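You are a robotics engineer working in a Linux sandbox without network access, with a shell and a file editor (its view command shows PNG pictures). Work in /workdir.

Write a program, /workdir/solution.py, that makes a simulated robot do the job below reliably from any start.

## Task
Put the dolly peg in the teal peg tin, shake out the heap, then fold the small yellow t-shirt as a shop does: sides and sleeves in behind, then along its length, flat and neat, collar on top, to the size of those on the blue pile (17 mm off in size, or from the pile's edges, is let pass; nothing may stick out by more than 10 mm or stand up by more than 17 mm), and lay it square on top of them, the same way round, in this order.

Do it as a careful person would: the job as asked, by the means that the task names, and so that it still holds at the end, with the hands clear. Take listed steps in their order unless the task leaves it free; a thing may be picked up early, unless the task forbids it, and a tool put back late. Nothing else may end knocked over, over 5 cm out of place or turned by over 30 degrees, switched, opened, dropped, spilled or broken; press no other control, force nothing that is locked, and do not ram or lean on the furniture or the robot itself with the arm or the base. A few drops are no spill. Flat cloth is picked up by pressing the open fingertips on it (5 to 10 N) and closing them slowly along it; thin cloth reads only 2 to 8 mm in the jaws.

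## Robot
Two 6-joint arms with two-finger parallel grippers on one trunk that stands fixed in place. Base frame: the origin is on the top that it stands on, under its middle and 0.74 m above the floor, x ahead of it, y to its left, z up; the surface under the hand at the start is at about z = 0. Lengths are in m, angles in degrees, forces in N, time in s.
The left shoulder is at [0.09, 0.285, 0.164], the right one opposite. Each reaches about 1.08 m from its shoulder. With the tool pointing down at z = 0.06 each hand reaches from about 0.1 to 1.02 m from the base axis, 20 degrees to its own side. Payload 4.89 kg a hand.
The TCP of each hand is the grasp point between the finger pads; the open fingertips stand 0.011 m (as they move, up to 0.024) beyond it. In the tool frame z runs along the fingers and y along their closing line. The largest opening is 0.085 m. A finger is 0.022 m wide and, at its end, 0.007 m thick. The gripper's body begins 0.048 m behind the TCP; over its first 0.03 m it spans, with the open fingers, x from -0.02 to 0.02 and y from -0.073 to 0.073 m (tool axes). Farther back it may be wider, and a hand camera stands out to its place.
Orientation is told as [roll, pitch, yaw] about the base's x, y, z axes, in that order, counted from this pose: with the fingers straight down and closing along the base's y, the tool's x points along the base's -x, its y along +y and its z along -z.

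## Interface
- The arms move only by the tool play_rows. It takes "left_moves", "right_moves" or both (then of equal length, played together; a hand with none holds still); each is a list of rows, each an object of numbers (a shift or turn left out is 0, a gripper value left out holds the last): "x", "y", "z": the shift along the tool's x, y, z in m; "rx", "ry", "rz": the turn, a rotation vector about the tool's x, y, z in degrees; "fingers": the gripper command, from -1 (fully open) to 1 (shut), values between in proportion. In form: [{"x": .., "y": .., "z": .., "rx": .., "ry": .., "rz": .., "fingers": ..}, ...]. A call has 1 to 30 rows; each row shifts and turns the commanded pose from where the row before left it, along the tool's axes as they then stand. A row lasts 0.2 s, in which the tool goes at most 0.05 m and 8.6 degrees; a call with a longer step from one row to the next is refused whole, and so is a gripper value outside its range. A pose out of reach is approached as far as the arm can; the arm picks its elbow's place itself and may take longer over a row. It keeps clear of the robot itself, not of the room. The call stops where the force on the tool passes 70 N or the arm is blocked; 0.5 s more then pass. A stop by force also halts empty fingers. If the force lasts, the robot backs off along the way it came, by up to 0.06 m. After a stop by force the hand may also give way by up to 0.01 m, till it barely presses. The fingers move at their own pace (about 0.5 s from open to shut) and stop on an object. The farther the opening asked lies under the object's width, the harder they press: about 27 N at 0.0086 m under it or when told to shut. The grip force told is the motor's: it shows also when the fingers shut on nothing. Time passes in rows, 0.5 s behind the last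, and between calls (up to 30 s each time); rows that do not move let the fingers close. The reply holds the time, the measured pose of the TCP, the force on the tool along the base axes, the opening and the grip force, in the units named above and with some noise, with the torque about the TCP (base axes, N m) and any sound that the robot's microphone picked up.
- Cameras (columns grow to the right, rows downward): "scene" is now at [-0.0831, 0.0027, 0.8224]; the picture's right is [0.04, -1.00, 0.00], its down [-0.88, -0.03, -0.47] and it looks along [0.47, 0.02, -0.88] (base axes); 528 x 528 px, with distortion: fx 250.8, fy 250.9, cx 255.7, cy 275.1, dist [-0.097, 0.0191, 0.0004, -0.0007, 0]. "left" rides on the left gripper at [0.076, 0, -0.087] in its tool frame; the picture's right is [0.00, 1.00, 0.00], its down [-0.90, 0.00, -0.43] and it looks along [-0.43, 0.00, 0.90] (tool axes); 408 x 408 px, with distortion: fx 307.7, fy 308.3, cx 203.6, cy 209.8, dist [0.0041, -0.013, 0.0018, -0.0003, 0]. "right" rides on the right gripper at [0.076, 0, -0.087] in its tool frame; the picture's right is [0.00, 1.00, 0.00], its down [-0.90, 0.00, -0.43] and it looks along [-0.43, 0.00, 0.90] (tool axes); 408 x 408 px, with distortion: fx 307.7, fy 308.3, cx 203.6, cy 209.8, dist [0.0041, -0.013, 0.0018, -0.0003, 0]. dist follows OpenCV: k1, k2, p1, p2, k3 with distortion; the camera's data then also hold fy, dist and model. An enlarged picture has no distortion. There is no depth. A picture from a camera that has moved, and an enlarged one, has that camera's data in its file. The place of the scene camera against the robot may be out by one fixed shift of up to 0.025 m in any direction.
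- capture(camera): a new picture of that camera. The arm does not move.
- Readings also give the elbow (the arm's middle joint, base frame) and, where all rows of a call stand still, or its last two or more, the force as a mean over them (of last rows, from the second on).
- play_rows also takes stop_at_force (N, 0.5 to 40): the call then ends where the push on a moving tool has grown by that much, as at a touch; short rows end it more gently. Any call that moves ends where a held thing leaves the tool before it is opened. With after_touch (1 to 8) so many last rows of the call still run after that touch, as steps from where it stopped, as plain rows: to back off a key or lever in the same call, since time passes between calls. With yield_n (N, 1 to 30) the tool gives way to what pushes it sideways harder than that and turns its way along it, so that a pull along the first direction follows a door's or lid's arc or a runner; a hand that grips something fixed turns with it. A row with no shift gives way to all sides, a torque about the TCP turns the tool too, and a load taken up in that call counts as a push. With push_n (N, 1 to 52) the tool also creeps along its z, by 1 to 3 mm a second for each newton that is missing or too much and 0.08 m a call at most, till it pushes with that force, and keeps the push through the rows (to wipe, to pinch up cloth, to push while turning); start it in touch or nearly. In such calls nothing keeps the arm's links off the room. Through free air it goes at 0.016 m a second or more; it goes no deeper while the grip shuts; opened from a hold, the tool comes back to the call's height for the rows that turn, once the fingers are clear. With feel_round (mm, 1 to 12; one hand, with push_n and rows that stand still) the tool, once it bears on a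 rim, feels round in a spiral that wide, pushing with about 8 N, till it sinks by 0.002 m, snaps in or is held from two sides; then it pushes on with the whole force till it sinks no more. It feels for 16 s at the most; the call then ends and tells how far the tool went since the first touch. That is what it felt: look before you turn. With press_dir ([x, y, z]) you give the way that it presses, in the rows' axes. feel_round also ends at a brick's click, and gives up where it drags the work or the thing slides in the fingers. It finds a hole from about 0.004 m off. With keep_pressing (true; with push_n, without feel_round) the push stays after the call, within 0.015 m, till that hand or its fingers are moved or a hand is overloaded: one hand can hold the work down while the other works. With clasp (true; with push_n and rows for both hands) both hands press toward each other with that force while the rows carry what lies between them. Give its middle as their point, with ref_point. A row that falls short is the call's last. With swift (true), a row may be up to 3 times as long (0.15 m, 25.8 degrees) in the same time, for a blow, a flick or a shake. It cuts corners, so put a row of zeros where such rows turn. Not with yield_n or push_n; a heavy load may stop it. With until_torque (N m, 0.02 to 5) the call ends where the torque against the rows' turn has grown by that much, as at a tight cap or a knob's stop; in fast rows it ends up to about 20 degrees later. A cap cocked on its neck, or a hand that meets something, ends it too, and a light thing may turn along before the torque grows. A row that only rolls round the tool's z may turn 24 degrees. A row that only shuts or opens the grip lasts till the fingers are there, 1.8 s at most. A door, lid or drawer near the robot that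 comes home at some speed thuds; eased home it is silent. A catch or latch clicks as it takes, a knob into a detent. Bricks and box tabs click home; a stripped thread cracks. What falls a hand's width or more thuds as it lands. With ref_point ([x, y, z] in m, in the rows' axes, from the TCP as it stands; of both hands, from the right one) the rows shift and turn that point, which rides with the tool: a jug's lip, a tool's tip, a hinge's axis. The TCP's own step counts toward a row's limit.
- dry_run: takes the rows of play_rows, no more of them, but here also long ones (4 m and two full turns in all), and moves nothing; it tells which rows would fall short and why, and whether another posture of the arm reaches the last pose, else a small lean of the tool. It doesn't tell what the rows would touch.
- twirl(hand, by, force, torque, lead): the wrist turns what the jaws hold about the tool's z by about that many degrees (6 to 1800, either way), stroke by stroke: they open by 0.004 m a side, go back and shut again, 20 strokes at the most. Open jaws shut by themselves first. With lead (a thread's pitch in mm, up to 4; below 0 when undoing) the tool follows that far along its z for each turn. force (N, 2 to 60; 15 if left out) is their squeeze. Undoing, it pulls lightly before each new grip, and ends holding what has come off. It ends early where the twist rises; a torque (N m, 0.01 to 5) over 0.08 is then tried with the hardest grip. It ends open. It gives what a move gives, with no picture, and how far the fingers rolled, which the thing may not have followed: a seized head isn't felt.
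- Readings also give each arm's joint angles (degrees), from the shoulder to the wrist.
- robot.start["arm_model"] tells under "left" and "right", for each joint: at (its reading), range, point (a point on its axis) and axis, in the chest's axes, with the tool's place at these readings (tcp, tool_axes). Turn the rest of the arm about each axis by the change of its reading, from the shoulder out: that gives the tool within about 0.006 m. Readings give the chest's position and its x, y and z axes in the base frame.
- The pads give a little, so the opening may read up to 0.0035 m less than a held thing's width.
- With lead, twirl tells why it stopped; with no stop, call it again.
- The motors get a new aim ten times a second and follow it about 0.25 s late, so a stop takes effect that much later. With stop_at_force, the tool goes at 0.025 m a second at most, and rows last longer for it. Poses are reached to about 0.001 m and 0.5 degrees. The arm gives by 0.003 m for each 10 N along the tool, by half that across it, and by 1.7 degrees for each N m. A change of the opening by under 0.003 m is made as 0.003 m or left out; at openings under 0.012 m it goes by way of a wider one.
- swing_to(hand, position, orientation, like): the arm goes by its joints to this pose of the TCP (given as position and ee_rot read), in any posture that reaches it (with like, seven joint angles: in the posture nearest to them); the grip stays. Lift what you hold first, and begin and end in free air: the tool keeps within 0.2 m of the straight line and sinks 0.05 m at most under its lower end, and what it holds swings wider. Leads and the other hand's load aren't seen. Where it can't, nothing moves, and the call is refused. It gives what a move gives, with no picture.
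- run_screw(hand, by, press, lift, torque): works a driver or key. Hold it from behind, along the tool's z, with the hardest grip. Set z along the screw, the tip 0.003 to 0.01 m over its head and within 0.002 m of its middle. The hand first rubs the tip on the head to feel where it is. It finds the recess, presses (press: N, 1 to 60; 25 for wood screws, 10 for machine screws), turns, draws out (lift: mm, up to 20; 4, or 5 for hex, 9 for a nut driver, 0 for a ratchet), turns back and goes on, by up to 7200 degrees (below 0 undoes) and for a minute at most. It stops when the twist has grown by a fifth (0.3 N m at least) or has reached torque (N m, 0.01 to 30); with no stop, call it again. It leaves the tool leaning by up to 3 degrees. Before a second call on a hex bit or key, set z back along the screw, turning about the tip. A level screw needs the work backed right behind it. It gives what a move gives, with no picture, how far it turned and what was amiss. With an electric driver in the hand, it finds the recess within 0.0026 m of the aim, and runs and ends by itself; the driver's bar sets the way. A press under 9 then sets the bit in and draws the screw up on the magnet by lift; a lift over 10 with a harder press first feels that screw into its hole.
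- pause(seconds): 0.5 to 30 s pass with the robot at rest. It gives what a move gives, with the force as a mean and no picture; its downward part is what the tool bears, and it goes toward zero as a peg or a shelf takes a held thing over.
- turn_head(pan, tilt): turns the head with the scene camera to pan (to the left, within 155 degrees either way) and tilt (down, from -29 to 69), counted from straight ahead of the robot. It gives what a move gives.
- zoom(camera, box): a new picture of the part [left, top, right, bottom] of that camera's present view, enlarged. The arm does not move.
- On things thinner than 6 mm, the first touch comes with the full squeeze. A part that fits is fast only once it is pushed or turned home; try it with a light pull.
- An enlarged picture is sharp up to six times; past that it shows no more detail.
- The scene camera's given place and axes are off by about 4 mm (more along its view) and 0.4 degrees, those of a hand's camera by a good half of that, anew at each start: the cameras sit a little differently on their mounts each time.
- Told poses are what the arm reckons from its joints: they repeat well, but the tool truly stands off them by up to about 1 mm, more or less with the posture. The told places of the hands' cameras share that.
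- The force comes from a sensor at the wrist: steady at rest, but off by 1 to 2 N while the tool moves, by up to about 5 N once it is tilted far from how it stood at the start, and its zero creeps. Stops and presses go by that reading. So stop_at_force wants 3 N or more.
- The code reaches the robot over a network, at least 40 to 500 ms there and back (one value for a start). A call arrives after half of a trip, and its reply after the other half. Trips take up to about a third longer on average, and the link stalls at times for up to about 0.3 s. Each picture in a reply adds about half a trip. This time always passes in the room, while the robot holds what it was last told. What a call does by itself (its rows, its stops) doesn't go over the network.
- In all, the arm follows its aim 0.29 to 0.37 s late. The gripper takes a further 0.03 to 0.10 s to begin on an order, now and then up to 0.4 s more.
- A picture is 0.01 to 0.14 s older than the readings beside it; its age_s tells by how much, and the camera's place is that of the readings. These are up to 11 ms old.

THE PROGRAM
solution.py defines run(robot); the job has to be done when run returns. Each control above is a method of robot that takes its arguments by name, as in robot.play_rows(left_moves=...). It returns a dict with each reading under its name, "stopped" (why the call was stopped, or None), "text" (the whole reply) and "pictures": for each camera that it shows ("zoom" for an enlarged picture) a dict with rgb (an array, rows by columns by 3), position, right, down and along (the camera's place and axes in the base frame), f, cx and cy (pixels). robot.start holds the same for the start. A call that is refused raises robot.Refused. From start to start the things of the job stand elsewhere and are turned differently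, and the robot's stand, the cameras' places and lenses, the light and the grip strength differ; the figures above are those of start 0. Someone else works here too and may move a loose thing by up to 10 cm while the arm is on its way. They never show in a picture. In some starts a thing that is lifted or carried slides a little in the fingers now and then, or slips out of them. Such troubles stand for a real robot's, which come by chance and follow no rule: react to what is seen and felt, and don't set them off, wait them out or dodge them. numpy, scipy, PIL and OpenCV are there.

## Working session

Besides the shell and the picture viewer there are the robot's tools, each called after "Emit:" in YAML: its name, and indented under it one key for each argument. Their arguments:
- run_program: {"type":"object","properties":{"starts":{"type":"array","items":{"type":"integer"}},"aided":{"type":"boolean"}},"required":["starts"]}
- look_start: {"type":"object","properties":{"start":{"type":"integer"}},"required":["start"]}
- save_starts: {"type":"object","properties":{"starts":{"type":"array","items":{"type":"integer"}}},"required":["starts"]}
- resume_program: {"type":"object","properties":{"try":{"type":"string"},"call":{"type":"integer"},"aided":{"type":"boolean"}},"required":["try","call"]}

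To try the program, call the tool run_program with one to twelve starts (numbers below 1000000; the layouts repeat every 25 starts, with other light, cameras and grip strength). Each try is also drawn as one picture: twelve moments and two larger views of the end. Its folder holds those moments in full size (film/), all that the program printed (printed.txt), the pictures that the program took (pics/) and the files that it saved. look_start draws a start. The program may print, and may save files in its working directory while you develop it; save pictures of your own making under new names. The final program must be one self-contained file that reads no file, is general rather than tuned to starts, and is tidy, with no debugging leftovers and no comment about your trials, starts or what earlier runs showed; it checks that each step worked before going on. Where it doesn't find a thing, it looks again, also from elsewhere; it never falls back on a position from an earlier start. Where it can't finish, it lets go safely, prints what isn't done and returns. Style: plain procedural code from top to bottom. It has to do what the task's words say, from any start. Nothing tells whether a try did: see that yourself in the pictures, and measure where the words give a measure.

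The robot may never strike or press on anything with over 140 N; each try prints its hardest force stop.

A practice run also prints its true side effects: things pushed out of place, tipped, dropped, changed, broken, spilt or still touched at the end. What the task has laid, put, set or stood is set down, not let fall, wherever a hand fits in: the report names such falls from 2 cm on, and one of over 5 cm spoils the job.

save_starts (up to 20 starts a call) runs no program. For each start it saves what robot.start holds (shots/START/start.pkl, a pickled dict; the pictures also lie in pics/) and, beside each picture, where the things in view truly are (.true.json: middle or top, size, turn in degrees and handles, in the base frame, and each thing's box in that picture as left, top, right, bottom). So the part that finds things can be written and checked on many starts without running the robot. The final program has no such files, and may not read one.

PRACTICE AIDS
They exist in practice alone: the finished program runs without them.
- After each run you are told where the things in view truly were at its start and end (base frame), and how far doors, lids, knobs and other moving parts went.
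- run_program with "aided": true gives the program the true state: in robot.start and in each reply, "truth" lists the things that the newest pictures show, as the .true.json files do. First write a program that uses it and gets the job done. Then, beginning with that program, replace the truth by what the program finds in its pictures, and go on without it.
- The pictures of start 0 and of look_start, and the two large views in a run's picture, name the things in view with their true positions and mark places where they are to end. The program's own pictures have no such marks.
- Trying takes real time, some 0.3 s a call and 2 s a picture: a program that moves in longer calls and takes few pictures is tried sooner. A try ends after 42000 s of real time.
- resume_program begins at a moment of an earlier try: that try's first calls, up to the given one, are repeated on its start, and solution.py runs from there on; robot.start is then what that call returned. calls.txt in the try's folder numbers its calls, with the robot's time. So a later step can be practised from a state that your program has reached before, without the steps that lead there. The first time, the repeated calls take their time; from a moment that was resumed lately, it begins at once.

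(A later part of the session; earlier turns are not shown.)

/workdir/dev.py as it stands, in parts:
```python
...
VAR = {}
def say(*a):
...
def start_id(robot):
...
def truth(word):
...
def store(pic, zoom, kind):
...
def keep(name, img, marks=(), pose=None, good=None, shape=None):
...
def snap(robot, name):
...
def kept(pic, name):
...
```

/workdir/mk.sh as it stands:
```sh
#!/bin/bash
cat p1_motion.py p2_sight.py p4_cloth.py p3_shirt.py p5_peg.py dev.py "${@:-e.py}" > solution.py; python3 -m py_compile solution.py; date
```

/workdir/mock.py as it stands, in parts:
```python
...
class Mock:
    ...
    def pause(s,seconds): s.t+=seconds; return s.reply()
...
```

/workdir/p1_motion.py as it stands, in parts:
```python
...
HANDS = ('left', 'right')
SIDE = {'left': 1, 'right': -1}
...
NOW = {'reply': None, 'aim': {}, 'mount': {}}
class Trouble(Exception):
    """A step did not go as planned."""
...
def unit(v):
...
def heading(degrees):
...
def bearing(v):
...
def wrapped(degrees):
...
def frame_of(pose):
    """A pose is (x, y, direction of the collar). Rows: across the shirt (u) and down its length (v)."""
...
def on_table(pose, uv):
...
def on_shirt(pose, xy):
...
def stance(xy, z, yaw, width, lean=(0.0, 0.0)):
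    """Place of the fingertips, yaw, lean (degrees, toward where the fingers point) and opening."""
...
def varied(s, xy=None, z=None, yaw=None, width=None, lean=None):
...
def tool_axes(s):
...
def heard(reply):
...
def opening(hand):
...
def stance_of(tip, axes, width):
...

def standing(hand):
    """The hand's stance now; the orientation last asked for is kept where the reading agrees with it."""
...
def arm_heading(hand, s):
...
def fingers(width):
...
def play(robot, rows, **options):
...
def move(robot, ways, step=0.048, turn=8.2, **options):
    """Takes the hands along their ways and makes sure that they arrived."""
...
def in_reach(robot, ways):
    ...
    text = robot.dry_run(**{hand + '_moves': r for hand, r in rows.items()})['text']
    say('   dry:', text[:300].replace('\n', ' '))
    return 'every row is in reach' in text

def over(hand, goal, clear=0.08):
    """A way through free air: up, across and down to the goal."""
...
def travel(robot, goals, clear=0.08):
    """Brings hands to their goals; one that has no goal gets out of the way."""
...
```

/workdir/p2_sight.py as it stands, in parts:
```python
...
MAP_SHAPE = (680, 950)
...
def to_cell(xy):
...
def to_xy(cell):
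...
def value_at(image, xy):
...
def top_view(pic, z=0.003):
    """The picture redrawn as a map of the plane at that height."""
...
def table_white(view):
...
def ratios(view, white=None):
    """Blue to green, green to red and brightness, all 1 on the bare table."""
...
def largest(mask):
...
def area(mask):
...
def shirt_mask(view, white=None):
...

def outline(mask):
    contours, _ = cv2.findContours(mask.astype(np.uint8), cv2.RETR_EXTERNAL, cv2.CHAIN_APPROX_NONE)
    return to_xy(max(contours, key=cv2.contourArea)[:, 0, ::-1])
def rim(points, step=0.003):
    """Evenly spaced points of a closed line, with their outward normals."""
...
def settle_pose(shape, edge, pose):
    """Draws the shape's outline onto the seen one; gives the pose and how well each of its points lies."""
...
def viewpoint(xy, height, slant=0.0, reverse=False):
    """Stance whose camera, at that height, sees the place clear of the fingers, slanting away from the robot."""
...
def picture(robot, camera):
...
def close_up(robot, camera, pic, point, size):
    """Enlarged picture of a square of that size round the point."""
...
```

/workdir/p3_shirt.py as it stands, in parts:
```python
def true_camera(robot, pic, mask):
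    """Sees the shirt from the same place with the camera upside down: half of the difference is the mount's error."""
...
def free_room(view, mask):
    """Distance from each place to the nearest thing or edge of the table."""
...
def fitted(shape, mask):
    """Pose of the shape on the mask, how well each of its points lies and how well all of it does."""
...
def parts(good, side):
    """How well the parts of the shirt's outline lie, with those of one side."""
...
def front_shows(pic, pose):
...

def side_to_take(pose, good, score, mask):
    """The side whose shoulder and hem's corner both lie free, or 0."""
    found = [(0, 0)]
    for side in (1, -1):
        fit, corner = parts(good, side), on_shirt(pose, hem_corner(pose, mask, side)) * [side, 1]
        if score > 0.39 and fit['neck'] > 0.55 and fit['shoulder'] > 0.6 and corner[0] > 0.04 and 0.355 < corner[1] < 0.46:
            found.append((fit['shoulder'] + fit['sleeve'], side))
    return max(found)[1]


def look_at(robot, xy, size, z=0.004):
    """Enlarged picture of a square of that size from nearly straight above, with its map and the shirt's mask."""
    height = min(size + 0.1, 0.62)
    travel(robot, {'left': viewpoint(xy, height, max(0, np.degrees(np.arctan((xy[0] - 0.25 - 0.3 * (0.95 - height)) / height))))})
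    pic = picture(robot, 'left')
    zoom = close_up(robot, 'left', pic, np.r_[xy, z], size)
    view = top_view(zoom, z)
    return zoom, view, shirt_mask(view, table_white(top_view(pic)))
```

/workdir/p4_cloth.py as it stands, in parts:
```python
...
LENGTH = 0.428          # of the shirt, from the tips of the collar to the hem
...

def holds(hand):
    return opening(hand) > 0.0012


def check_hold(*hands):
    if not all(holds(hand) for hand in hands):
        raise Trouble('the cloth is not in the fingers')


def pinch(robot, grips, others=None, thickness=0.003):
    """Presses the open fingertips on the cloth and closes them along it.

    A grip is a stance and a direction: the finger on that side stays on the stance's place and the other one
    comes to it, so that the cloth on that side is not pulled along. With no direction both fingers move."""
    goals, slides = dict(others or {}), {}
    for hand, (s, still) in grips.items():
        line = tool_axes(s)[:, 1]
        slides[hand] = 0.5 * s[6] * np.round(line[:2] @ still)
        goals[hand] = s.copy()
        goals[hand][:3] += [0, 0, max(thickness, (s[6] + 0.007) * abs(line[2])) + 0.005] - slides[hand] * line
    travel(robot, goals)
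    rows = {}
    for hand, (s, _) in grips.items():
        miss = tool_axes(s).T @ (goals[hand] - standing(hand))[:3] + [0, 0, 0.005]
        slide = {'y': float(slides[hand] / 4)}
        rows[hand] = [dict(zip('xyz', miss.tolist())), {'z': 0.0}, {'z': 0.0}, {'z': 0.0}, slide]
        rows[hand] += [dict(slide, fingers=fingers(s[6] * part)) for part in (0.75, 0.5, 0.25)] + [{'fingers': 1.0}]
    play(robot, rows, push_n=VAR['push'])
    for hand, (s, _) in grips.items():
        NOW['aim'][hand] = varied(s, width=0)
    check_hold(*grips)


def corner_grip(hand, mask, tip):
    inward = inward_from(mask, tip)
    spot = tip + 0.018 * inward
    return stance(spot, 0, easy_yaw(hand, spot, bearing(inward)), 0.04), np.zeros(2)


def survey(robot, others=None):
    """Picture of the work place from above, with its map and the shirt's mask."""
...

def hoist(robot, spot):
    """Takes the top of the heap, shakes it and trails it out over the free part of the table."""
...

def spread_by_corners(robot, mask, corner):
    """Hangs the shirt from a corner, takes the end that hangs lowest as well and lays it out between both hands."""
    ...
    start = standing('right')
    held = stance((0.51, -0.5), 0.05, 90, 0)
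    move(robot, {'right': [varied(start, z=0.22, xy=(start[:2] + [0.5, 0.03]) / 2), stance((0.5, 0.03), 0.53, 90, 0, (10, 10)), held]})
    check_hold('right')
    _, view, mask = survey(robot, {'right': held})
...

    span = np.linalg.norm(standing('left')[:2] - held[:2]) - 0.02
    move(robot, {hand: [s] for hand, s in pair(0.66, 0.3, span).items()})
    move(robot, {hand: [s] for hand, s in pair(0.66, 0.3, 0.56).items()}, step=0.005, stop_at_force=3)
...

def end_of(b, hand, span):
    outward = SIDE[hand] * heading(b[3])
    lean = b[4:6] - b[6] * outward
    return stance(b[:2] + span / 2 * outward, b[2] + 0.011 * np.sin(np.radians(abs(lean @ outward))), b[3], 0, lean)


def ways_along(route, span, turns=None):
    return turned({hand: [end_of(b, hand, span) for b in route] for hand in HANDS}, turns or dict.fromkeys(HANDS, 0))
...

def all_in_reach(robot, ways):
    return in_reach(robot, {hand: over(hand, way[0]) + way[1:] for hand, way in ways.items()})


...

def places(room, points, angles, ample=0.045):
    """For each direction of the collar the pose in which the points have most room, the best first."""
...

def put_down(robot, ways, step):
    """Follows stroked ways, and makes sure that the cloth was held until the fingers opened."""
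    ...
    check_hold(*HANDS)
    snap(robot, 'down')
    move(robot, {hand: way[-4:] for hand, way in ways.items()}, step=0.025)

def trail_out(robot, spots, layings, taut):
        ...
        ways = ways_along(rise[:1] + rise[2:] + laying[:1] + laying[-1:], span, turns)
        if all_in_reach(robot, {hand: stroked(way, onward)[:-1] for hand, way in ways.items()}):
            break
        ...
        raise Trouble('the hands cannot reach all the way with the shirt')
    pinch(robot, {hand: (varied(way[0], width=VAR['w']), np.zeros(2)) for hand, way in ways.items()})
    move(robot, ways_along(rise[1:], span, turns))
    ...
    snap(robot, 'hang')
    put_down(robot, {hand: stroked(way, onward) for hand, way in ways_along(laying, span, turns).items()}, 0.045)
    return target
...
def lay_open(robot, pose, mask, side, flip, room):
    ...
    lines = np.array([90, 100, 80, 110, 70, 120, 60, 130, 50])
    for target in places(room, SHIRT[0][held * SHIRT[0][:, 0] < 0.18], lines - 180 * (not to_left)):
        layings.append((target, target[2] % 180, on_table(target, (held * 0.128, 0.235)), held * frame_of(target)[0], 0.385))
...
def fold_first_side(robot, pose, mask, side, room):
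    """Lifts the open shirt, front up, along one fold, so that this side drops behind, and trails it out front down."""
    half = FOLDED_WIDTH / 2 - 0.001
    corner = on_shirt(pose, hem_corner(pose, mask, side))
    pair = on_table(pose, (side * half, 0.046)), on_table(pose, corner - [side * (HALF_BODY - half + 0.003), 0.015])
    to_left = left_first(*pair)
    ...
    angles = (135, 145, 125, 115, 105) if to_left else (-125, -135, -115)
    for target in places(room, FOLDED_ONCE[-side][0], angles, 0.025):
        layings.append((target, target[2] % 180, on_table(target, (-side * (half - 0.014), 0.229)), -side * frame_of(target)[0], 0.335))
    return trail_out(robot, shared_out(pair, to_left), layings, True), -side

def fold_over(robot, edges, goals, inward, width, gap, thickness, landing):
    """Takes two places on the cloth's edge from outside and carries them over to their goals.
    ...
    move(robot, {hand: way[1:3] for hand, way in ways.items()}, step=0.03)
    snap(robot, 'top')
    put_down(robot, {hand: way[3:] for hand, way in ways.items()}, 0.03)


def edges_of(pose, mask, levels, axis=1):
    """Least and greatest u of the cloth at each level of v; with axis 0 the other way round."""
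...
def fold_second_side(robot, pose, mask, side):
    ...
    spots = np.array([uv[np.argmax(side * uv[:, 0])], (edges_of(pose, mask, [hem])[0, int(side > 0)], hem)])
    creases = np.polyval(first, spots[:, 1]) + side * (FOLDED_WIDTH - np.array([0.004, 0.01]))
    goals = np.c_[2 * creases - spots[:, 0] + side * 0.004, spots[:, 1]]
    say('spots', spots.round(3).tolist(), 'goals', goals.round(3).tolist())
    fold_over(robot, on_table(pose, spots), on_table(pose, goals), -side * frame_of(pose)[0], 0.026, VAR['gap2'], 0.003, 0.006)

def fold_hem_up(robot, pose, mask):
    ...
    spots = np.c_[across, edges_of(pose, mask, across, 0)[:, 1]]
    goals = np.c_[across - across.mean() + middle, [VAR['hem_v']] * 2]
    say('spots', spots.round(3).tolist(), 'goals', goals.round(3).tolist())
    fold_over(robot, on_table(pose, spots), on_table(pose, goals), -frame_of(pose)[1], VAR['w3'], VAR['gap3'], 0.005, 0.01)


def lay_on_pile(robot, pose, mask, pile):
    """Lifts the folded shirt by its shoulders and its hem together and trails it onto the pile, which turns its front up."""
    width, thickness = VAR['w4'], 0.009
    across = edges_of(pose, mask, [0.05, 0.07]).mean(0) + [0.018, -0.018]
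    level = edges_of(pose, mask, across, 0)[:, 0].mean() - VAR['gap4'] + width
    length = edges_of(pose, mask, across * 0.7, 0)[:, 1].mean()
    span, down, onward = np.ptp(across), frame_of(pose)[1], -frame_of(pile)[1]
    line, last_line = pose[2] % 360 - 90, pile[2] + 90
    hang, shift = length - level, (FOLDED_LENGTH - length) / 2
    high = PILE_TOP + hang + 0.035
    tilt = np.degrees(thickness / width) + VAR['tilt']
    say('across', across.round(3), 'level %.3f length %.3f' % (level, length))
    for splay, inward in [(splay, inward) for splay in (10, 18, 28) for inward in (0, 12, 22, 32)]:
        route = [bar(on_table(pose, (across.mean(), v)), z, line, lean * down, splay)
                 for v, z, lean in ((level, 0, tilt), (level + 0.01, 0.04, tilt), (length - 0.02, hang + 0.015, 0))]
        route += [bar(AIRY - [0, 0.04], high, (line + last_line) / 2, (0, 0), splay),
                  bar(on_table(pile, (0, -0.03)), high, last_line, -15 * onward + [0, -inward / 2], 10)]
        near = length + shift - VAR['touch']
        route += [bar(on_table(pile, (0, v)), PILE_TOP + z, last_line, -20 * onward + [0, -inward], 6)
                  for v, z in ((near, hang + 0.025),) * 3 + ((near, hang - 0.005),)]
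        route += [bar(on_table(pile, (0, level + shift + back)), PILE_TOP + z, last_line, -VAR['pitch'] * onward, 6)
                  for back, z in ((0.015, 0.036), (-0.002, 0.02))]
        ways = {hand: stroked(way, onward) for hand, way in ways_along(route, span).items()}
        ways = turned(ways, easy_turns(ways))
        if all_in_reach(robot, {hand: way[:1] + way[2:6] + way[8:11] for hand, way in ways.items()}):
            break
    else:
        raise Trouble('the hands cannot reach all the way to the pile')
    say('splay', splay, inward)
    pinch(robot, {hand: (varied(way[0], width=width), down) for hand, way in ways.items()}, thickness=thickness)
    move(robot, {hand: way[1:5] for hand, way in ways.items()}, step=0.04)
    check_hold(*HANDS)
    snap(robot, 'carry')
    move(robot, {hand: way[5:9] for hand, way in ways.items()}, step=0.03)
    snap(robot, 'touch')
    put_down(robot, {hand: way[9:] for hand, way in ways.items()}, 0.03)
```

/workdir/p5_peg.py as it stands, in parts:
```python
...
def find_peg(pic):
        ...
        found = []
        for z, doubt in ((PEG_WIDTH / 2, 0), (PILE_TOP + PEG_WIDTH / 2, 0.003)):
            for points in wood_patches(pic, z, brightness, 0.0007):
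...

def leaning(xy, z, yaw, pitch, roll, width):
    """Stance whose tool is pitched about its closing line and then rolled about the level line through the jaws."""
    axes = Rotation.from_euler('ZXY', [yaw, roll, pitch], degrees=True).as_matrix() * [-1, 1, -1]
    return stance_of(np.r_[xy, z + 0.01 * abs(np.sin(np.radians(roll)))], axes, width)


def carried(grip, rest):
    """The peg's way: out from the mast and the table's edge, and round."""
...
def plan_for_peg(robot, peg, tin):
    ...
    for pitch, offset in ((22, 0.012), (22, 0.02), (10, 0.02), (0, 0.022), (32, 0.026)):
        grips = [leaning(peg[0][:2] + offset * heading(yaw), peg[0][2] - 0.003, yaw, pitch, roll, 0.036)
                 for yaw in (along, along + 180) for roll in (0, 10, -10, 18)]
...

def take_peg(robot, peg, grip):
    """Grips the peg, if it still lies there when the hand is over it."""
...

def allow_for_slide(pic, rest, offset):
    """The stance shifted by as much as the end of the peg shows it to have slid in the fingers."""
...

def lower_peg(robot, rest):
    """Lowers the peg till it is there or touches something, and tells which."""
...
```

```bash
cd /workdir && mkdir -p old/v21 && cp p*.py e.py dev.py old/v21/ && python3 - <<'EOF'
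def sub(path, old, new, count=1):
    s=open(path).read()
    assert old in s, (path, old)
    open(path,'w').write(s.replace(old,new,count))
def block(path, first, last, new):
    s=open(path).read()
    a=s.index(first); b=s.index(last,a) if last else len(s)
    open(path,'w').write(s[:a]+new+s[b:])

# ---- motion
sub('p1_motion.py','''def standing(hand):''','''def leaning(xy, z, yaw, pitch, roll, width):
    """Stance whose tool is pitched about its closing line and then rolled about the level line through the jaws."""
    return stance_of(np.r_[xy, z], Rotation.from_euler('ZXY', [yaw, roll, pitch], degrees=True).as_matrix() * [-1, 1, -1], width)


def standing(hand):''')
sub('p1_motion.py',"say('   dry:', text[:300].replace('\\n', ' '))","say('   dry:', text[:170].replace('\\n', ' '))")
# ---- peg
block('p5_peg.py','def leaning(','def carried','')
sub('p5_peg.py',"peg[0][2] - 0.003, yaw, pitch, roll, 0.036)","peg[0][2] - 0.003 + 0.0002 * abs(roll), yaw, pitch, roll, 0.036)")
sub('p5_peg.py',"(PILE_TOP + PEG_WIDTH / 2, 0.003)","(PILE_TOP + PEG_WIDTH / 2, 0.006)")
block('p5_peg.py','def take_peg','def allow_for_slide','''def take_peg(robot, peg, tin):
    """Follows the peg till it lies still under the hand, and grips it."""
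    for attempt in range(3):
        grip, rest, offset = plan_for_peg(robot, peg, tin)
        travel(robot, {'right': varied(grip, z=grip[2] + 0.1)})
        expected, peg = peg, find_peg(picture(robot, 'right'))
        say('hover', expected, peg)
        if not peg:
            break
        if np.linalg.norm(peg[0] - expected[0]) < 0.01 and abs(wrapped(2 * (peg[1] - expected[1]))) < 12:
            grip[:3] += peg[0] - expected[0]
            move(robot, {'right': [varied(grip, z=max(grip[2], TIN_HEIGHT) + 0.01)]})
            move(robot, {'right': [grip]}, stop_at_force=5)
            move(robot, {'right': [varied(standing('right'), width=0)]})
            if holds_peg():
                return grip, rest, offset
            break
    raise Trouble('the peg is not in the fingers')


''')
block('p5_peg.py','def lower_peg',None,'''def set_peg_down(robot, rest, anyway):
    """Lowers the peg till it is there or touches something, and lets it go if it is there."""
    move(robot, {'right': [varied(rest, z=0.07, width=0)]})
    move(robot, {'right': [varied(rest, width=0)]}, stop_at_force=3)
    free = varied(standing('right'), width=0.028)
    if anyway or free[2] < rest[2] + 0.01:
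        move(robot, {'right': [free, free, varied(free, z=0.11)]}, step=0.025)


def carry_peg(robot, tin, grip, rest, offset):
    """Lays the held peg in the tin; where the tin has gone or the peg does not go in, it is laid back."""
    move(robot, {'right': carried(grip, rest)}, step=0.03)
    pic = picture(robot, 'right')
    kept(pic, 'overtin')
    if share_within(tin, teal_places(pic), 0.012) > 0.93:
        set_peg_down(robot, allow_for_slide(pic, rest, offset), False)
    if holds_peg():
        move(robot, {'right': [varied(standing('right'), z=0.1)] + carried(grip, rest)[1::-1]}, step=0.03)
        set_peg_down(robot, allow_for_slide(picture(robot, 'right'), grip, offset), True)


def put_peg_away(robot):
    for attempt in range(7):
        tin, peg = look_for_peg(robot)
        if not peg:
            return
        try:
            carry_peg(robot, tin, *take_peg(robot, peg, tin))
        except Trouble as e:
            say('TROUBLE', e)
            if holds_peg():
                set_peg_down(robot, varied(standing('right'), z=0.006), True)
    raise Trouble('the peg is not in the tin')
''')
# ---- sight
sub('p2_sight.py','''def outline(mask):
''','''def pile_mask(view, white):
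    bg, gr, _ = ratios(view, white)
    return ndimage.binary_fill_holes(largest(ndimage.binary_opening((bg > 1.17) & (gr > 1.2), iterations=2)))


def outline(mask):
    if area(mask) < 0.002:
        raise Trouble('what was looked for is not in the picture')
''')
# ---- cloth
block('p4_cloth.py','def holds(hand)','def corner_grip','''def holds(hand):
    return opening(hand) > 0.0012


def check_hold(*hands):
    if not all(holds(hand) for hand in hands):
        raise Trouble('the cloth is not in the fingers')


def slide_of(s, still):
    """How far the hand goes along its closing line as it shuts, so that the finger toward that direction stands still."""
    return 0.5 * s[6] * np.round(tool_axes(s)[:2, 1] @ still)


def poised(s, still, thickness):
    """The open hand just over the cloth, before a pinch that is to end at the stance."""
    line, start = tool_axes(s)[:, 1], s.copy()
    start[:3] += [0, 0, max(thickness, (s[6] + 0.007) * abs(line[2])) + 0.005] - slide_of(s, still) * line
    return start


def pinch(robot, grips, others=None, thickness=0.003, least=0.0012):
    """Presses the open fingertips on the cloth and closes them along it, till each hand has at least so much of it.

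    A grip is a stance and a direction: the finger on that side stays on the stance's place and the other one
    comes to it, so that the cloth on that side is not pulled along. With no direction both fingers move."""
    travel(robot, {**(others or {}), **{hand: poised(*grip, thickness) for hand, grip in grips.items()}})
    for attempt in range(3):
        rows = {}
        for hand, (s, still) in grips.items():
            miss = tool_axes(s).T @ (poised(s, still, thickness) - standing(hand))[:3] + [0, 0, 0.005]
            slide = {'y': float(slide_of(s, still) / 4)}
            rows[hand] = [dict(zip('xyz', miss.tolist())), {'z': 0.0}, {'z': 0.0}, {'z': 0.0}, slide]
            rows[hand] += [dict(slide, fingers=fingers(s[6] * part)) for part in (0.75, 0.5, 0.25)] + [{'fingers': 1.0}]
        stopped = play(robot, rows, push_n=7)['stopped']
        for hand, (s, _) in grips.items():
            NOW['aim'][hand] = varied(s, width=0)
        move(robot, {hand: [varied(s, z=s[2] + 0.012, width=0)] for hand, (s, _) in grips.items()})
        say('GRIP', attempt, least, [(hand, round(s[6], 3), opening(hand)) for hand, (s, _) in grips.items()])
        grips = {hand: (varied(s, s[:2] + 0.004 * still, width=s[6] + 0.008), still)
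                 for hand, (s, still) in grips.items() if stopped or opening(hand) < least}
        if not grips:
            return
        starts = {hand: poised(*grip, thickness) for hand, grip in grips.items()}
        move(robot, {hand: [varied(standing(hand), z=s[2] - 0.004, width=0.02), varied(s, z=s[2] - 0.004), s] for hand, s in starts.items()})
    raise Trouble('the fingers do not get hold of the cloth')


''')
block('p4_cloth.py','def hoist(','def spread_by_corners','''def find_shirt(robot):
    """The place where the shirt is widest, with its mask."""
    for hand, xy in (('left', (0.2, 0.17)), ('left', (0.42, 0)), ('right', (0.25, -0.25)), ('right', (0.45, -0.4)), ('left', (0.4, 0.35))):
        travel(robot, {hand: viewpoint(xy, 0.52, 8)})
        mask = shirt_mask(top_view(picture(robot, hand), 0.03))
        if area(mask) > 0.008:
            depth = ndimage.distance_transform_edt(mask)
            cells = np.argwhere(depth > 0.6 * depth.max())
            return to_xy(cells[np.argmin(np.linalg.norm(cells - cells.mean(0), axis=1))])
    raise Trouble('the shirt is nowhere to be seen')


def hoist(robot):
    """Takes the top of the heap, shakes it out and trails it over the free part of the table."""
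    spot = find_shirt(robot)
    say('HEAP', spot.round(3))
    travel(robot, {'left': stance(spot, 0.08, 0, 0.04)}, 0.14)
    for z in (0.07, 0.052, 0.034, 0):
        move(robot, {'left': [stance(spot, z, 0, 0.04)]}, stop_at_force=3)
        if NOW['reply']['stopped'] or not z:
            pinch(robot, {'left': (varied(standing('left'), width=0.04), np.zeros(2))})
        else:
            move(robot, {'left': [stance(spot, z, 0, 0)]})
        if holds('left'):
            break
    high, end = stance((0.5, 0.14), 0.47, 0, 0), stance((0.52, -0.3), 0.012, 0, 0)
    move(robot, {'left': [stance(spot + 0.04 * unit(AIRY - spot), 0.26, 0, 0), high]})
    shake(robot, {'left': high})
    check_hold('left')
    move(robot, {'left': [end, varied(end, width=0.05)]})


''')
sub('p4_cloth.py','''    held = stance((0.51, -0.5), 0.05, 90, 0)
    move(robot, {'right': [varied(start, z=0.22, xy=(start[:2] + [0.5, 0.03]) / 2), stance((0.5, 0.03), 0.53, 90, 0, (10, 10)), held]})
''','''    high, held = stance((0.45, 0.1), 0.53, 90, 0, (12, 15)), stance((0.51, -0.55), 0.05, 90, 0)
    move(robot, {'right': [varied(start, (start[:2] + high[:2]) / 2, 0.22), high, held]})
''')
sub('p4_cloth.py','''    span = np.linalg.norm(standing('left')[:2] - held[:2]) - 0.02
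''','''    span = min(np.linalg.norm(standing('left')[:2] - held[:2]) - 0.02, 0.47)
''')
block('p4_cloth.py','def end_of','def ways_along','''def end_of(b, hand, span):
    pitch, roll = SIDE[hand] * b[6] - b[4:6] @ heading(b[3]), b[4:6] @ heading(b[3] + 90)
    return leaning(b[:2] + SIDE[hand] * span / 2 * heading(b[3]), b[2] + 0.011 * np.sin(np.radians(abs(pitch))), b[3], pitch, roll, 0)


''')
sub('p4_cloth.py','''def all_in_reach(robot, ways):
    return in_reach(robot, {hand: over(hand, way[0]) + way[1:] for hand, way in ways.items()})
''','''def all_in_reach(robot, ways, width=0.04, still=(0, 0)):
    """Whether the hands can pinch at the start of their ways and follow them."""
    return in_reach(robot, {hand: over(hand, poised(varied(way[0], width=width), still, 0)) + way for hand, way in ways.items()})
''')
block('p4_cloth.py','def places','def put_down','''def places(room, points, angles, ample, handled):
    """For each direction of the collar the pose in which the points have most room, the best first.

    The handled points are kept within the reach of both arms."""
    middles = np.stack(np.mgrid[0.36:0.62:0.01, -0.14:0.18:0.01], -1).reshape(-1, 2)
    found = []
    for rank, angle in enumerate(angles):
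        necks, frame = middles + LENGTH / 2 * heading(angle), frame_of((0, 0, angle))
        clear = value_at(room, necks[:, None] + points @ frame).min(1)
        reach = np.linalg.norm(np.abs(necks[:, None] + handled @ frame) - [0.06, -0.42], axis=2).max(1)
        scores = np.minimum(clear, ample) - 0.05 * np.linalg.norm(middles - AIRY, axis=1) - 0.002 * rank - 0.4 * np.maximum(reach - 0.77, 0)
        found.append((scores.max(), np.r_[necks[np.argmax(scores)], angle]))
    say('places', [(round(s, 3), p.round(2).tolist()) for s, p in found])
    return [pose for _, pose in sorted(found, key=lambda f: -f[0])]


def stroked(way, onward, length=0.036):
    """The way, and then: the fingers open, stroke the cloth that they held out flat, and rise."""
    last = varied(way[-1], width=0.03)
    away = varied(last, last[:2] + length * onward, last[2] + 0.001, lean=last[4:6] - onward * (onward @ last[4:6]))
    return way + [last, last, away, varied(away, z=away[2] + 0.04)]


''')
sub('p4_cloth.py',"{hand: stroked(way, onward)[:-1] for hand, way in ways.items()}","{hand: stroked(way, onward, 0.045) for hand, way in ways.items()}")
sub('p4_cloth.py',"pinch(robot, {hand: (varied(way[0], width=VAR['w']), np.zeros(2)) for hand, way in ways.items()})",
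 "pinch(robot, {hand: (varied(way[0], width=VAR['w'] if taut else 0.04), np.zeros(2)) for hand, way in ways.items()}, least=0.0027 if taut else 0.0012)")
sub('p4_cloth.py',"put_down(robot, {hand: stroked(way, onward) for hand, way in ways_along(laying, span, turns).items()}, 0.045)","put_down(robot, {hand: stroked(way, onward, 0.045) for hand, way in ways_along(laying, span, turns).items()}, 0.045)")
sub('p4_cloth.py',"    snap(robot, 'down')\n","")
sub('p4_cloth.py',"    snap(robot, 'top')\n","")
sub('p4_cloth.py',"places(room, SHIRT[0][held * SHIRT[0][:, 0] < 0.18], lines - 180 * (not to_left)):","places(room, SHIRT[0][held * SHIRT[0][:, 0] < 0.18][::6], lines - 180 * (not to_left), 0.045, np.array([(0, LENGTH / 2)])):")
sub('p4_cloth.py',"half = FOLDED_WIDTH / 2 - 0.001","half = FOLDED_WIDTH / 2 - 0.0025")
sub('p4_cloth.py',"(HALF_BODY - half + 0.003), 0.015]","(HALF_BODY - half + 0.007), 0.015]")
sub('p4_cloth.py',"places(room, FOLDED_ONCE[-side][0], angles, 0.025):","places(room, np.vstack([FOLDED_ONCE[-side][0][::6], STRIP[0][::6] - [0, 0.03]]), angles, 0.025, STRIP[0][::6]):")
sub('p4_cloth.py',"(-side * (half - 0.014), 0.229)","(-side * (half - 0.018), 0.229)")
block('p4_cloth.py','def fold_over','def edges_of','''def fold_over(robot, edges, goals, inward, width, gap, thickness, landing, least):
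    """Takes two places on the cloth's edge from outside and carries them over to their goals.

    The outer fingers begin a gap beyond the edge; the thickness is the cloth's there, the landing its height at the goals."""
    to_left = left_first(*edges)
    line = bearing(inward) + 90 * np.sign(wrapped(bearing(edges[0] - edges[1]) - bearing(inward))) * (1 if to_left else -1)
    tilt = np.degrees(thickness / width)
    splays = (0, 10, 18) if np.linalg.norm(edges[0] - edges[1]) > 0.2 else (6, 12, 18, 26)
    for splay, heel in sorted(((splay, heel) for splay in splays for heel in (0, 8, -8, 16, -16)), key=lambda c: c[0] + abs(c[1])):
        ways = {}
        for hand, (edge, goal) in shared_out(list(zip(edges, goals)), to_left).items():
            start, end = edge + (width - gap) * inward, goal - (width - gap) * inward
            radius = np.linalg.norm(end - start) / 2
            arc = ((0, 0, tilt), (0.05, 0.25 * radius + 0.008, tilt), (0.5, 0.85 * radius + landing / 2, 0),
                   (0.9, 0.25 * radius + landing + 0.006, -25), (1, landing + 0.008, -25))
            route = [bar(start + part * (end - start), z, line, lean * inward + heel * heading(line), splay) for part, z, lean in arc]
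            ways[hand] = stroked([end_of(b, hand, 0) for b in route], inward)
        ways = turned(ways, easy_turns(ways))
        if all_in_reach(robot, ways, width + 0.02, inward):
            break
    else:
        raise Trouble('the hands cannot reach all the way through the fold')
    say('splay', splay, 'heel', heel)
    pinch(robot, {hand: (varied(way[0], width=width), inward) for hand, way in ways.items()}, thickness=thickness, least=least)
    put_down(robot, {hand: way[1:] for hand, way in ways.items()}, 0.03)


''')
sub('p4_cloth.py',"np.array([0.004, 0.01])","np.array([0.007, 0.017])")
sub('p4_cloth.py',"0.026, VAR['gap2'], 0.003, 0.006)","0.028, 0.004, 0.003, 0.006, 0.0012)")
sub('p4_cloth.py',"[VAR['hem_v']] * 2]","[0.028, 0.028]]")
sub('p4_cloth.py',"VAR['w3'], VAR['gap3'], 0.005, 0.01)","0.034, 0.005, 0.005, 0.01, 0.0027)")
block('p4_cloth.py','def lay_on_pile',None,'''def lay_on_pile(robot, pose, mask, pile):
    """Lifts the folded shirt by its shoulders and its hem together and trails it onto the pile, which turns its front up.

    Both hands heel by the same angle all the way, so that the right arm's shoulder stays clear of the pile."""
    width, thickness = 0.046, 0.009
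    across = edges_of(pose, mask, [0.05, 0.07]).mean(0) + [0.02, -0.02]
    level = edges_of(pose, mask, across, 0)[:, 0].mean() - 0.006 + width
    length = edges_of(pose, mask, across * 0.7, 0)[:, 1].mean()
    span, down, onward = np.ptp(across), frame_of(pose)[1], -frame_of(pile)[1]
    line, last_line = pose[2] % 360 - 90, pile[2] + 90
    hang, end = length - level, level + (FOLDED_LENGTH - length) / 2
    high, near, tilt = PILE_TOP + hang + 0.04, end + hang + VAR['early'], np.degrees(thickness / width)
    say('across', across.round(3), 'level %.3f length %.3f' % (level, length))
    steps = [(on_table(pose, (across.mean(), v)), z, line, lean) for v, z, lean in ((level, 0, tilt), (level + 0.01, 0.04, tilt), (length - 0.02, hang + 0.015, 0))]
    steps += [(AIRY - [0.05, 0.04], high, (line + last_line) / 2, 0), (on_table(pile, (0, 0)), high, last_line, 0)]
    steps += [(on_table(pile, (0, near)), high - 0.015, last_line, 10)] * 3
    for part, height, lean in ((0, 1.03, 10), (0.15, 0.98, 16), (0.36, 0.81, 26), (0.62, 0.55, 38), (0.85, 0.3, 50), (1, 0.024 / hang, 56)):
        steps += [(on_table(pile, (0, near + part * (end - near))), PILE_TOP + height * hang, last_line, lean * VAR['pitch'])]
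    steps += [(on_table(pile, (0, end - by)), PILE_TOP + z, last_line, 56 * VAR['pitch']) for by, z in ((0, 0.024), (0, 0.024), (0.06, 0.03), (0.07, 0.08))]
    for heel, splay in [(heel, splay) for heel in (0, 10, 18, 26, 34) for splay in (3, 10, 18)]:
        route = [bar(xy, z, angle, (1 if k < 3 else -1) * lean * heading(angle - 90) - heel * heading(angle), splay) for k, (xy, z, angle, lean) in enumerate(steps)]
        ways = {hand: way[:-4] + [varied(s, width=0.024) for s in way[-4:]] for hand, way in ways_along(route, span).items()}
        ways = turned(ways, easy_turns(ways))
        clear = arm_heading('right', ways['right'][8]) > 15 or heel > 25
        if clear and all_in_reach(robot, {hand: [way[k] for k in (0, 2, 3, 4, 8, 11, 13, 17)] for hand, way in ways.items()}, width, down):
            break
    else:
        raise Trouble('the hands cannot reach all the way to the pile')
    say('splay', splay, 'heel', heel)
    pinch(robot, {hand: (varied(way[0], width=width), down) for hand, way in ways.items()}, thickness=thickness, least=0.0045)
    move(robot, {hand: way[1:5] for hand, way in ways.items()}, step=0.04)
    check_hold(*HANDS)
    snap(robot, 'carry')
    put_down(robot, {hand: way[5:] for hand, way in ways.items()}, 0.03)
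''')
block('p3_shirt.py','def side_to_take',None,'''def side_to_take(pose, good, score, mask):
    """The side whose shoulder and hem's corner both lie free, or 0."""
    found = [(0, 0)]
    for side in (1, -1):
        fit, corner = parts(good, side), on_shirt(pose, hem_corner(pose, mask, side)) * [side, 1]
        if (score > 0.5 or score > 0.36 and fit['neck'] > 0.75) and corner[0] > 0.04 and 0.34 < corner[1] < 0.47:
            found.append((fit['shoulder'] + fit['sleeve'], side))
    return max(found)[1]


def look_at(robot, hand, xy, size, z, shift=0.0, reverse=False):
    """Enlarged picture of a square of that size from nearly straight above, and the table's colour in it."""
    height = min(size + 0.1, 0.62)
    slant = max(0, np.degrees(np.arctan((xy[0] - 0.25 - 0.3 * (0.95 - height)) / height)))
    travel(robot, {hand: viewpoint(xy + [0, shift], height, slant, reverse)})
    pic = picture(robot, hand)
    return close_up(robot, hand, pic, np.r_[xy, z], size), table_white(top_view(pic))


def find_pile(robot):
    """Pose of the top shirt of the pile: the mean of two views with the camera either way up."""
    for xy in ((0.22, -0.21), (0.3, -0.35), (0.3, -0.05)):
        travel(robot, {'right': viewpoint(xy, 0.48)})
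        mask = pile_mask(top_view(picture(robot, 'right'), 0.033), None)
        if area(mask) < 0.02:
            continue
        fits = []
        for reverse in (True, False):
            zoom, white = look_at(robot, 'right', outline(mask).mean(0), 0.32, 0.033, 0, reverse)
            fits.append(fitted(PACKET, pile_mask(top_view(zoom, 0.033), white)))
        change = np.r_[fits[1][0][:2] - fits[0][0][:2], wrapped(fits[1][0][2] - fits[0][0][2])]
        say('PILE', fits[0][0].round(4), change.round(4), fits[0][2], fits[1][2])
        if min(fit[2] for fit in fits) > 0.6 and (np.abs(change) < [0.015, 0.015, 5]).all():
            pose = fits[0][0] + change / 2
            return np.r_[pose[:2], wrapped(pose[2])]
    raise Trouble('the blue pile is nowhere to be seen')
''')
EOF
cat > e.py <<'EOF'


def let_go(robot):
    for hand in HANDS:
        s = standing(hand)
        if s[6] < 0.015:
            low = varied(s, z=min(s[2], 0.06))
            move(robot, {hand: [low, varied(low, width=0.05)]})

def report(pose, mask, name):
    e = edges_of(pose, mask, np.arange(0.04, 0.42, 0.04))
    uv = on_shirt(pose, outline(mask))
    say('PROFILE', name, np.round(pose, 3).tolist(), 'lo', np.round(e[:, 0] * 1000), 'hi', np.round(e[:, 1] * 1000), 'v', np.round(uv[:, 1].min() * 1000), np.round(uv[:, 1].max() * 1000))

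def seen(robot, shape, pose, size, name, z=0.004, hand='left', stereo=False):
    middle = on_table(pose, (shape[0].max(0) + shape[0].min(0)) / 2)
    zoom, white = look_at(robot, hand, middle, size, z)
    view = top_view(zoom, z)
    mask = shirt_mask(view, white)
    found, good, score = fitted(shape, mask)
    if abs(wrapped(found[2] - pose[2])) > 30:
        found, good = settle_pose(shape, rim(outline(mask)), pose)
    say('SEEN', name, 'score %.2f' % score, 'off', np.round(on_shirt(pose, found[:2]), 3), round(wrapped(found[2] - pose[2]), 1))
    keep(name, view, pose=found if hand == 'left' else pose, good=good, shape=shape); kept(dict(zoom, white=white), name); report(found if hand == 'left' else pose, mask, name)
    if stereo:
        store(look_at(robot, hand, middle, size, z, 0.09)[0], None, name + 'B')
    return found, mask

def late():
    if NOW['reply']['time_s'] > VAR['cap']:
        raise SystemExit('late')

def open_up(robot):
    opens, spreads, heaped = 0, 0, VAR.pop('heaped')
    while True:
        late()
        try:
            if heaped:
                say('== hoist')
                hoist(robot)
            heaped = True
            away = [standing(h)[:2] for h in HANDS]
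            pic, view, mask = survey(robot)
            if 'left' not in NOW['mount']:
                true_camera(robot, pic, mask)
            room = free_room(view, mask)
            pose, good, score = fitted(SHIRT, mask)
            side = side_to_take(pose, good, score, mask)
            p = parts(good, side or 1)
            say('FIT', np.round(pose, 3).tolist(), 'score %.2f area %.4f' % (score, area(mask)), side, {n: round(g, 2) for n, g in p.items()})
            keep('fit', view, pose=pose, good=good)
            zoom = close_up(robot, 'left', pic, np.r_[on_table(pose, (0, 0.04)), 0], 0.2) if side else None
            store(pic, zoom, 'fit')
            up = side and front_shows(zoom, pose)
            if up and area(mask) > 0.115 and min(p.values()) > (0.68, 0.68, 0.55, 0.4, 0.3)[min(opens, 4)]:
                pose, mask = seen(robot, SHIRT, pose, 0.56, 'open')
                say('== first', side)
                heaped = False
                return fold_first_side(robot, pose, mask, side, room)
            elif side:
                opens += 1
                say('== open', side)
                say('target', lay_open(robot, pose, mask, side, not up, room))
            else:
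                spreads += 1
                hull = cv2.convexHull(outline(mask).astype(np.float32))[:, 0].astype(float)
                corner = hull[np.argmax(np.min([np.linalg.norm(hull - p, axis=1) for p in away], 0))]
                say('== spread', corner)
                spread_by_corners(robot, mask, corner)
            heaped = False
        except Trouble as e:
            say('TROUBLE', e)
            let_go(robot)

def pat(robot, pile):
    for u in (0.07, 0, -0.07):
        s = stance(on_table(pile, (u, 0.205)), PILE_TOP + 0.045, 0, 0.02, (-10, -15))
        travel(robot, {'right': s}, 0.1) if u > 0 else move(robot, {'right': [s]})
        move(robot, {'right': [varied(s, z=PILE_TOP)]}, stop_at_force=6)
        robot.pause(seconds=1)
        move(robot, {'right': [s]})

def job(robot):
    pose, held = open_up(robot)
    pose, mask = seen(robot, FOLDED_ONCE[held], pose, 0.54, 'once')
    say('== second')
    fold_second_side(robot, pose, mask, -held)
    pose, mask = seen(robot, STRIP, pose, 0.5, 'strip', 0.008, stereo=True)
    say('== hem')
    fold_hem_up(robot, pose, mask)
    pile = find_pile(robot)
    say('== pile', pile.round(4), truth('blue'))
    pose, mask = seen(robot, PACKET, pose, 0.32, 'packet', 0.014, stereo=True)
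    lay_on_pile(robot, pose, mask, pile)
    seen(robot, PACKET, pile, 0.32, 'end', PILE_TOP + 0.014, 'right', True)
    if VAR['pat']:
        pat(robot, pile)
        seen(robot, PACKET, pile, 0.32, 'endpat', PILE_TOP + 0.014, 'right', True)

def run(robot):
    heard(robot.start)
    k = int(round(robot.start['left_position'][0] * 10000)); say('key', k, time.time())
    VAR.update(w=(0.046, 0.04)[k % 3 == 0], early=(0.012, 0.004)[k % 2], pitch=(1, 0.7)[k // 2 % 2], pat=k // 4 % 2, cap=330)
    say(VAR)
    try:
        put_peg_away(robot)
        while True:
            VAR['heaped'] = True
            try:
                job(robot)
            except Trouble as e:
                say('FAILED', e); print('FAILED', str(e)[:100])
                let_go(robot)
            if NOW['reply']['time_s'] > 260:
                break
    except (Trouble, robot.Refused, SystemExit) as e:
        say('FAILED', e); print('FAILED', str(e)[:100])
    except Exception:
        say(traceback.format_exc()); print('CRASH')
    say(time.time())
EOF
./mk.sh; sed -n 60,200p mock.py; cat ghost.py
```

```text
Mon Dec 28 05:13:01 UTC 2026
        p['rgb']=cv2.remap(m,((X[...,1]+0.75)/0.0015).astype('f4'),((X[...,0]+0.12)/0.0015).astype('f4'),1); return p
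    def capture(s,camera):
        p=s.cam(camera); return s.reply(pictures={camera:p if camera=='scene' and s.i==0 else s.draw(p,528 if camera=='scene' else 408)})
    def zoom(s,camera,box):
        p=s.cam(camera); n=528 if camera=='scene' else 408; k=n/(box[2]-box[0]); p.pop('dist',None); p.pop('fy',None)
        p.update(f=p['f']*k,cx=(p['cx']-box[0])*k,cy=(p['cy']-box[1])*k); return s.reply(pictures={'zoom':s.draw(p,n)})
def poly_map(poly):
    m=np.full((680,950,3),200,np.uint8)
    cv2.fillPoly(m,[((np.array(poly)-[-0.12,-0.75])/0.0015)[:,::-1].astype(np.int32)],(210,160,60)); return m
def saved(f): return np.ascontiguousarray(cv2.imread(f)[::-1,::-1,::-1])


def run(robot):
    """Dry runs only."""
    global in_reach
    heard(robot.start)
    VAR.update(push=7, w=0.03, gap2=0.004, tilt=3, hem_v=0.028, touch=0.008, pitch=40, w3=0.032, gap3=0.005, w4=0.046, gap4=0.006)
    pic, view, mask = survey(robot)
    room = free_room(view, mask)
    k = start_id(robot)
    class Done(Exception): pass
    tries = [0]
    reach = in_reach
    def counted(robot, ways):
        tries[0] += 1
        ok = reach(robot, ways)
        if ok:
            raise Done(np.round([ways[h][-1][:4] for h in HANDS], 2).tolist())
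        return ok
    in_reach = counted
    def attempt(name, f):
        tries[0] = 0
        try:
            f()
        except Done as e:
            say('RES', name, 'ok after', tries[0], e)
        except (Trouble, robot.Refused) as e:
            say('RES', name, 'FAIL', tries[0], e)
    def drawn(shape, pose):
        m = np.zeros(MAP_SHAPE, np.uint8)
        cv2.fillPoly(m, [to_cell(on_table(pose, shape[0]))[:, ::-1].astype(np.int32)], 1)
        return m > 0
    say('RES upside', reach(robot, {'left': [viewpoint(AIRY, 0.63, 18, True)]}))
    for xy, size in (((0.55, -0.1), 0.56), ((0.4, 0.15), 0.56), ((0.55, -0.1), 0.5), ((0.35, 0.0), 0.34), ((0.24, -0.21), 0.4), ((0.21, -0.25), 0.34)):
        height = min(size + 0.1, 0.62)
        say('RES look', xy, size, reach(robot, {'left': [viewpoint(xy, height, max(0, np.degrees(np.arctan((xy[0] - 0.25 - 0.3 * (0.95 - height)) / height))))]}))
    for pose, side in (((0.62, -0.21, -40), -1), ((0.63, 0.06, 38), 1)):
        for flip in (False, True):
            attempt('open %s %s' % (pose, flip), lambda: lay_open(robot, np.array(pose), drawn(SHIRT, np.array(pose)), side, flip, room))
    pile = np.array({0: (0.335, -0.2, 3), 1: (0.33, -0.245, -3), 2: (0.33, -0.18, 10)}[k % 3])
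    for turn in (0, 180):
        for held in (1, -1):
            pose = places(room, SHIRT[0][held * SHIRT[0][:, 0] < 0.18], np.array([90, 100, 80, 110, 70, 120, 60, 130, 50]) - turn)[0]
            attempt('first %s %s' % (pose.round(2), -held), lambda: fold_first_side(robot, pose, drawn(SHIRT, pose), -held, room))
            ps = places(room, FOLDED_ONCE[held][0], np.array([145, 135, 155, 125, 115, 105, 95]) * (-1 if turn else 1), 0.025)
            say('RES places', np.round(ps, 2).tolist())
            for p in ps[:1] + ps[1 + k % 2:2 + k % 2] + [q for q in ps if abs(q[2]) == (105, 115, 95)[k % 3]]:
                attempt('  second %s' % p.round(2), lambda: fold_second_side(robot, p, drawn(FOLDED_ONCE[held], p), -held))
                attempt('  hem', lambda: fold_hem_up(robot, p, drawn(STRIP, p)))
                attempt('  pile', lambda: lay_on_pile(robot, p, drawn(PACKET, p), pile))
```

```bash
cd /workdir && python3 - <<'EOF'
s=open('e.py').read()
a=s.index('def let_go'); b=s.index('def report')
s=s[:a]+'''def let_go(robot):
    """Lowers what the hands hold onto the free part of the table and opens them."""
    shut = {hand: standing(hand) for hand in HANDS if opening(hand) < 0.015}
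    if shut:
        middle = np.mean([s[:3] for s in shut.values()], 0)
        shift = (AIRY - middle[:2]) * (middle[2] > 0.1)
        ways = {hand: [varied(s, s[:2] + shift, z, width=width) for z, width in ((s[2], 0), (min(s[2], 0.03), 0), (min(s[2], 0.03), 0.05))] for hand, s in shut.items()}
        for way in (ways, {hand: [varied(s, width=0.05)] for hand, s in shut.items()}):
            try:
                return move(robot, way, stop_at_force=25) if False else move(robot, way)
            except Trouble:
                pass

'''.replace("move(robot, way, stop_at_force=25) if False else ","")+s[b:]
open('e.py','w').write(s)
EOF
cat > ghost.py <<'EOF'


def run(robot):
    """Dry runs only."""
    global in_reach
    heard(robot.start)
    VAR.update(w=0.046, early=0.012, pitch=1)
    pile = find_pile(robot)
    t = max(truth('blue'), key=lambda t: t['centre'][2])
    say('RES pile', pile.round(3), (on_table(pile, (0, 0.1145)) - t['centre'][:2]).round(4), pile[2] - t['yaw'] - 90)
    say('RES heap', find_shirt(robot).round(3), truth('yellow')[0]['centre'])
    pic, view, mask = survey(robot)
    room = free_room(view, mask)
    k = start_id(robot)
    class Done(Exception): pass
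    tries = [0]
    reach = in_reach
    def counted(robot, ways):
        tries[0] += 1
        ok = reach(robot, ways)
        if ok:
            raise Done(np.round([ways[h][3][3:6] for h in HANDS]).tolist())
        return ok
    in_reach = counted
    def attempt(name, f):
        tries[0] = 0
        try:
            f()
        except Done as e:
            say('RES', name, 'ok after', tries[0], e)
        except (Trouble, robot.Refused) as e:
            say('RES', name, 'FAIL', tries[0], e)
    def drawn(shape, pose):
        m = np.zeros(MAP_SHAPE, np.uint8)
        cv2.fillPoly(m, [to_cell(on_table(pose, shape[0]))[:, ::-1].astype(np.int32)], 1)
        return m > 0
    say('RES high', reach(robot, {'right': [stance((0.45, 0.1), 0.53, 90, 0, (12, 15)), stance((0.51, -0.55), 0.05, 90, 0)]}))
    for turn in (0, 180):
        for held in (1, -1):
            pose = places(room, SHIRT[0][held * SHIRT[0][:, 0] < 0.18][::6], np.array([90, 100, 80, 110, 70, 120, 60, 130, 50]) - turn, 0.045, np.array([(0, LENGTH / 2)]))[0]
            attempt('first %s %s' % (pose.round(2), -held), lambda: fold_first_side(robot, pose, drawn(SHIRT, pose), -held, room))
            ps = places(room, np.vstack([FOLDED_ONCE[held][0][::6], STRIP[0][::6] - [0, 0.03]]), (-125, -135, -115) if turn else (135, 145, 125, 115, 105), 0.025, STRIP[0][::6])
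            for p in ps[:2]:
                attempt('  second %s' % p.round(2), lambda: fold_second_side(robot, p, drawn(FOLDED_ONCE[held], p), -held))
                attempt('  hem', lambda: fold_hem_up(robot, p, drawn(STRIP, p)))
                attempt('  pile', lambda: lay_on_pile(robot, p, drawn(PACKET, p), pile))
    in_reach = reach
    try:
        put_peg_away(robot)
    except Trouble as e:
        print(e)
EOF
./mk.sh ghost.py
```

```text
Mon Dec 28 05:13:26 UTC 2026
```

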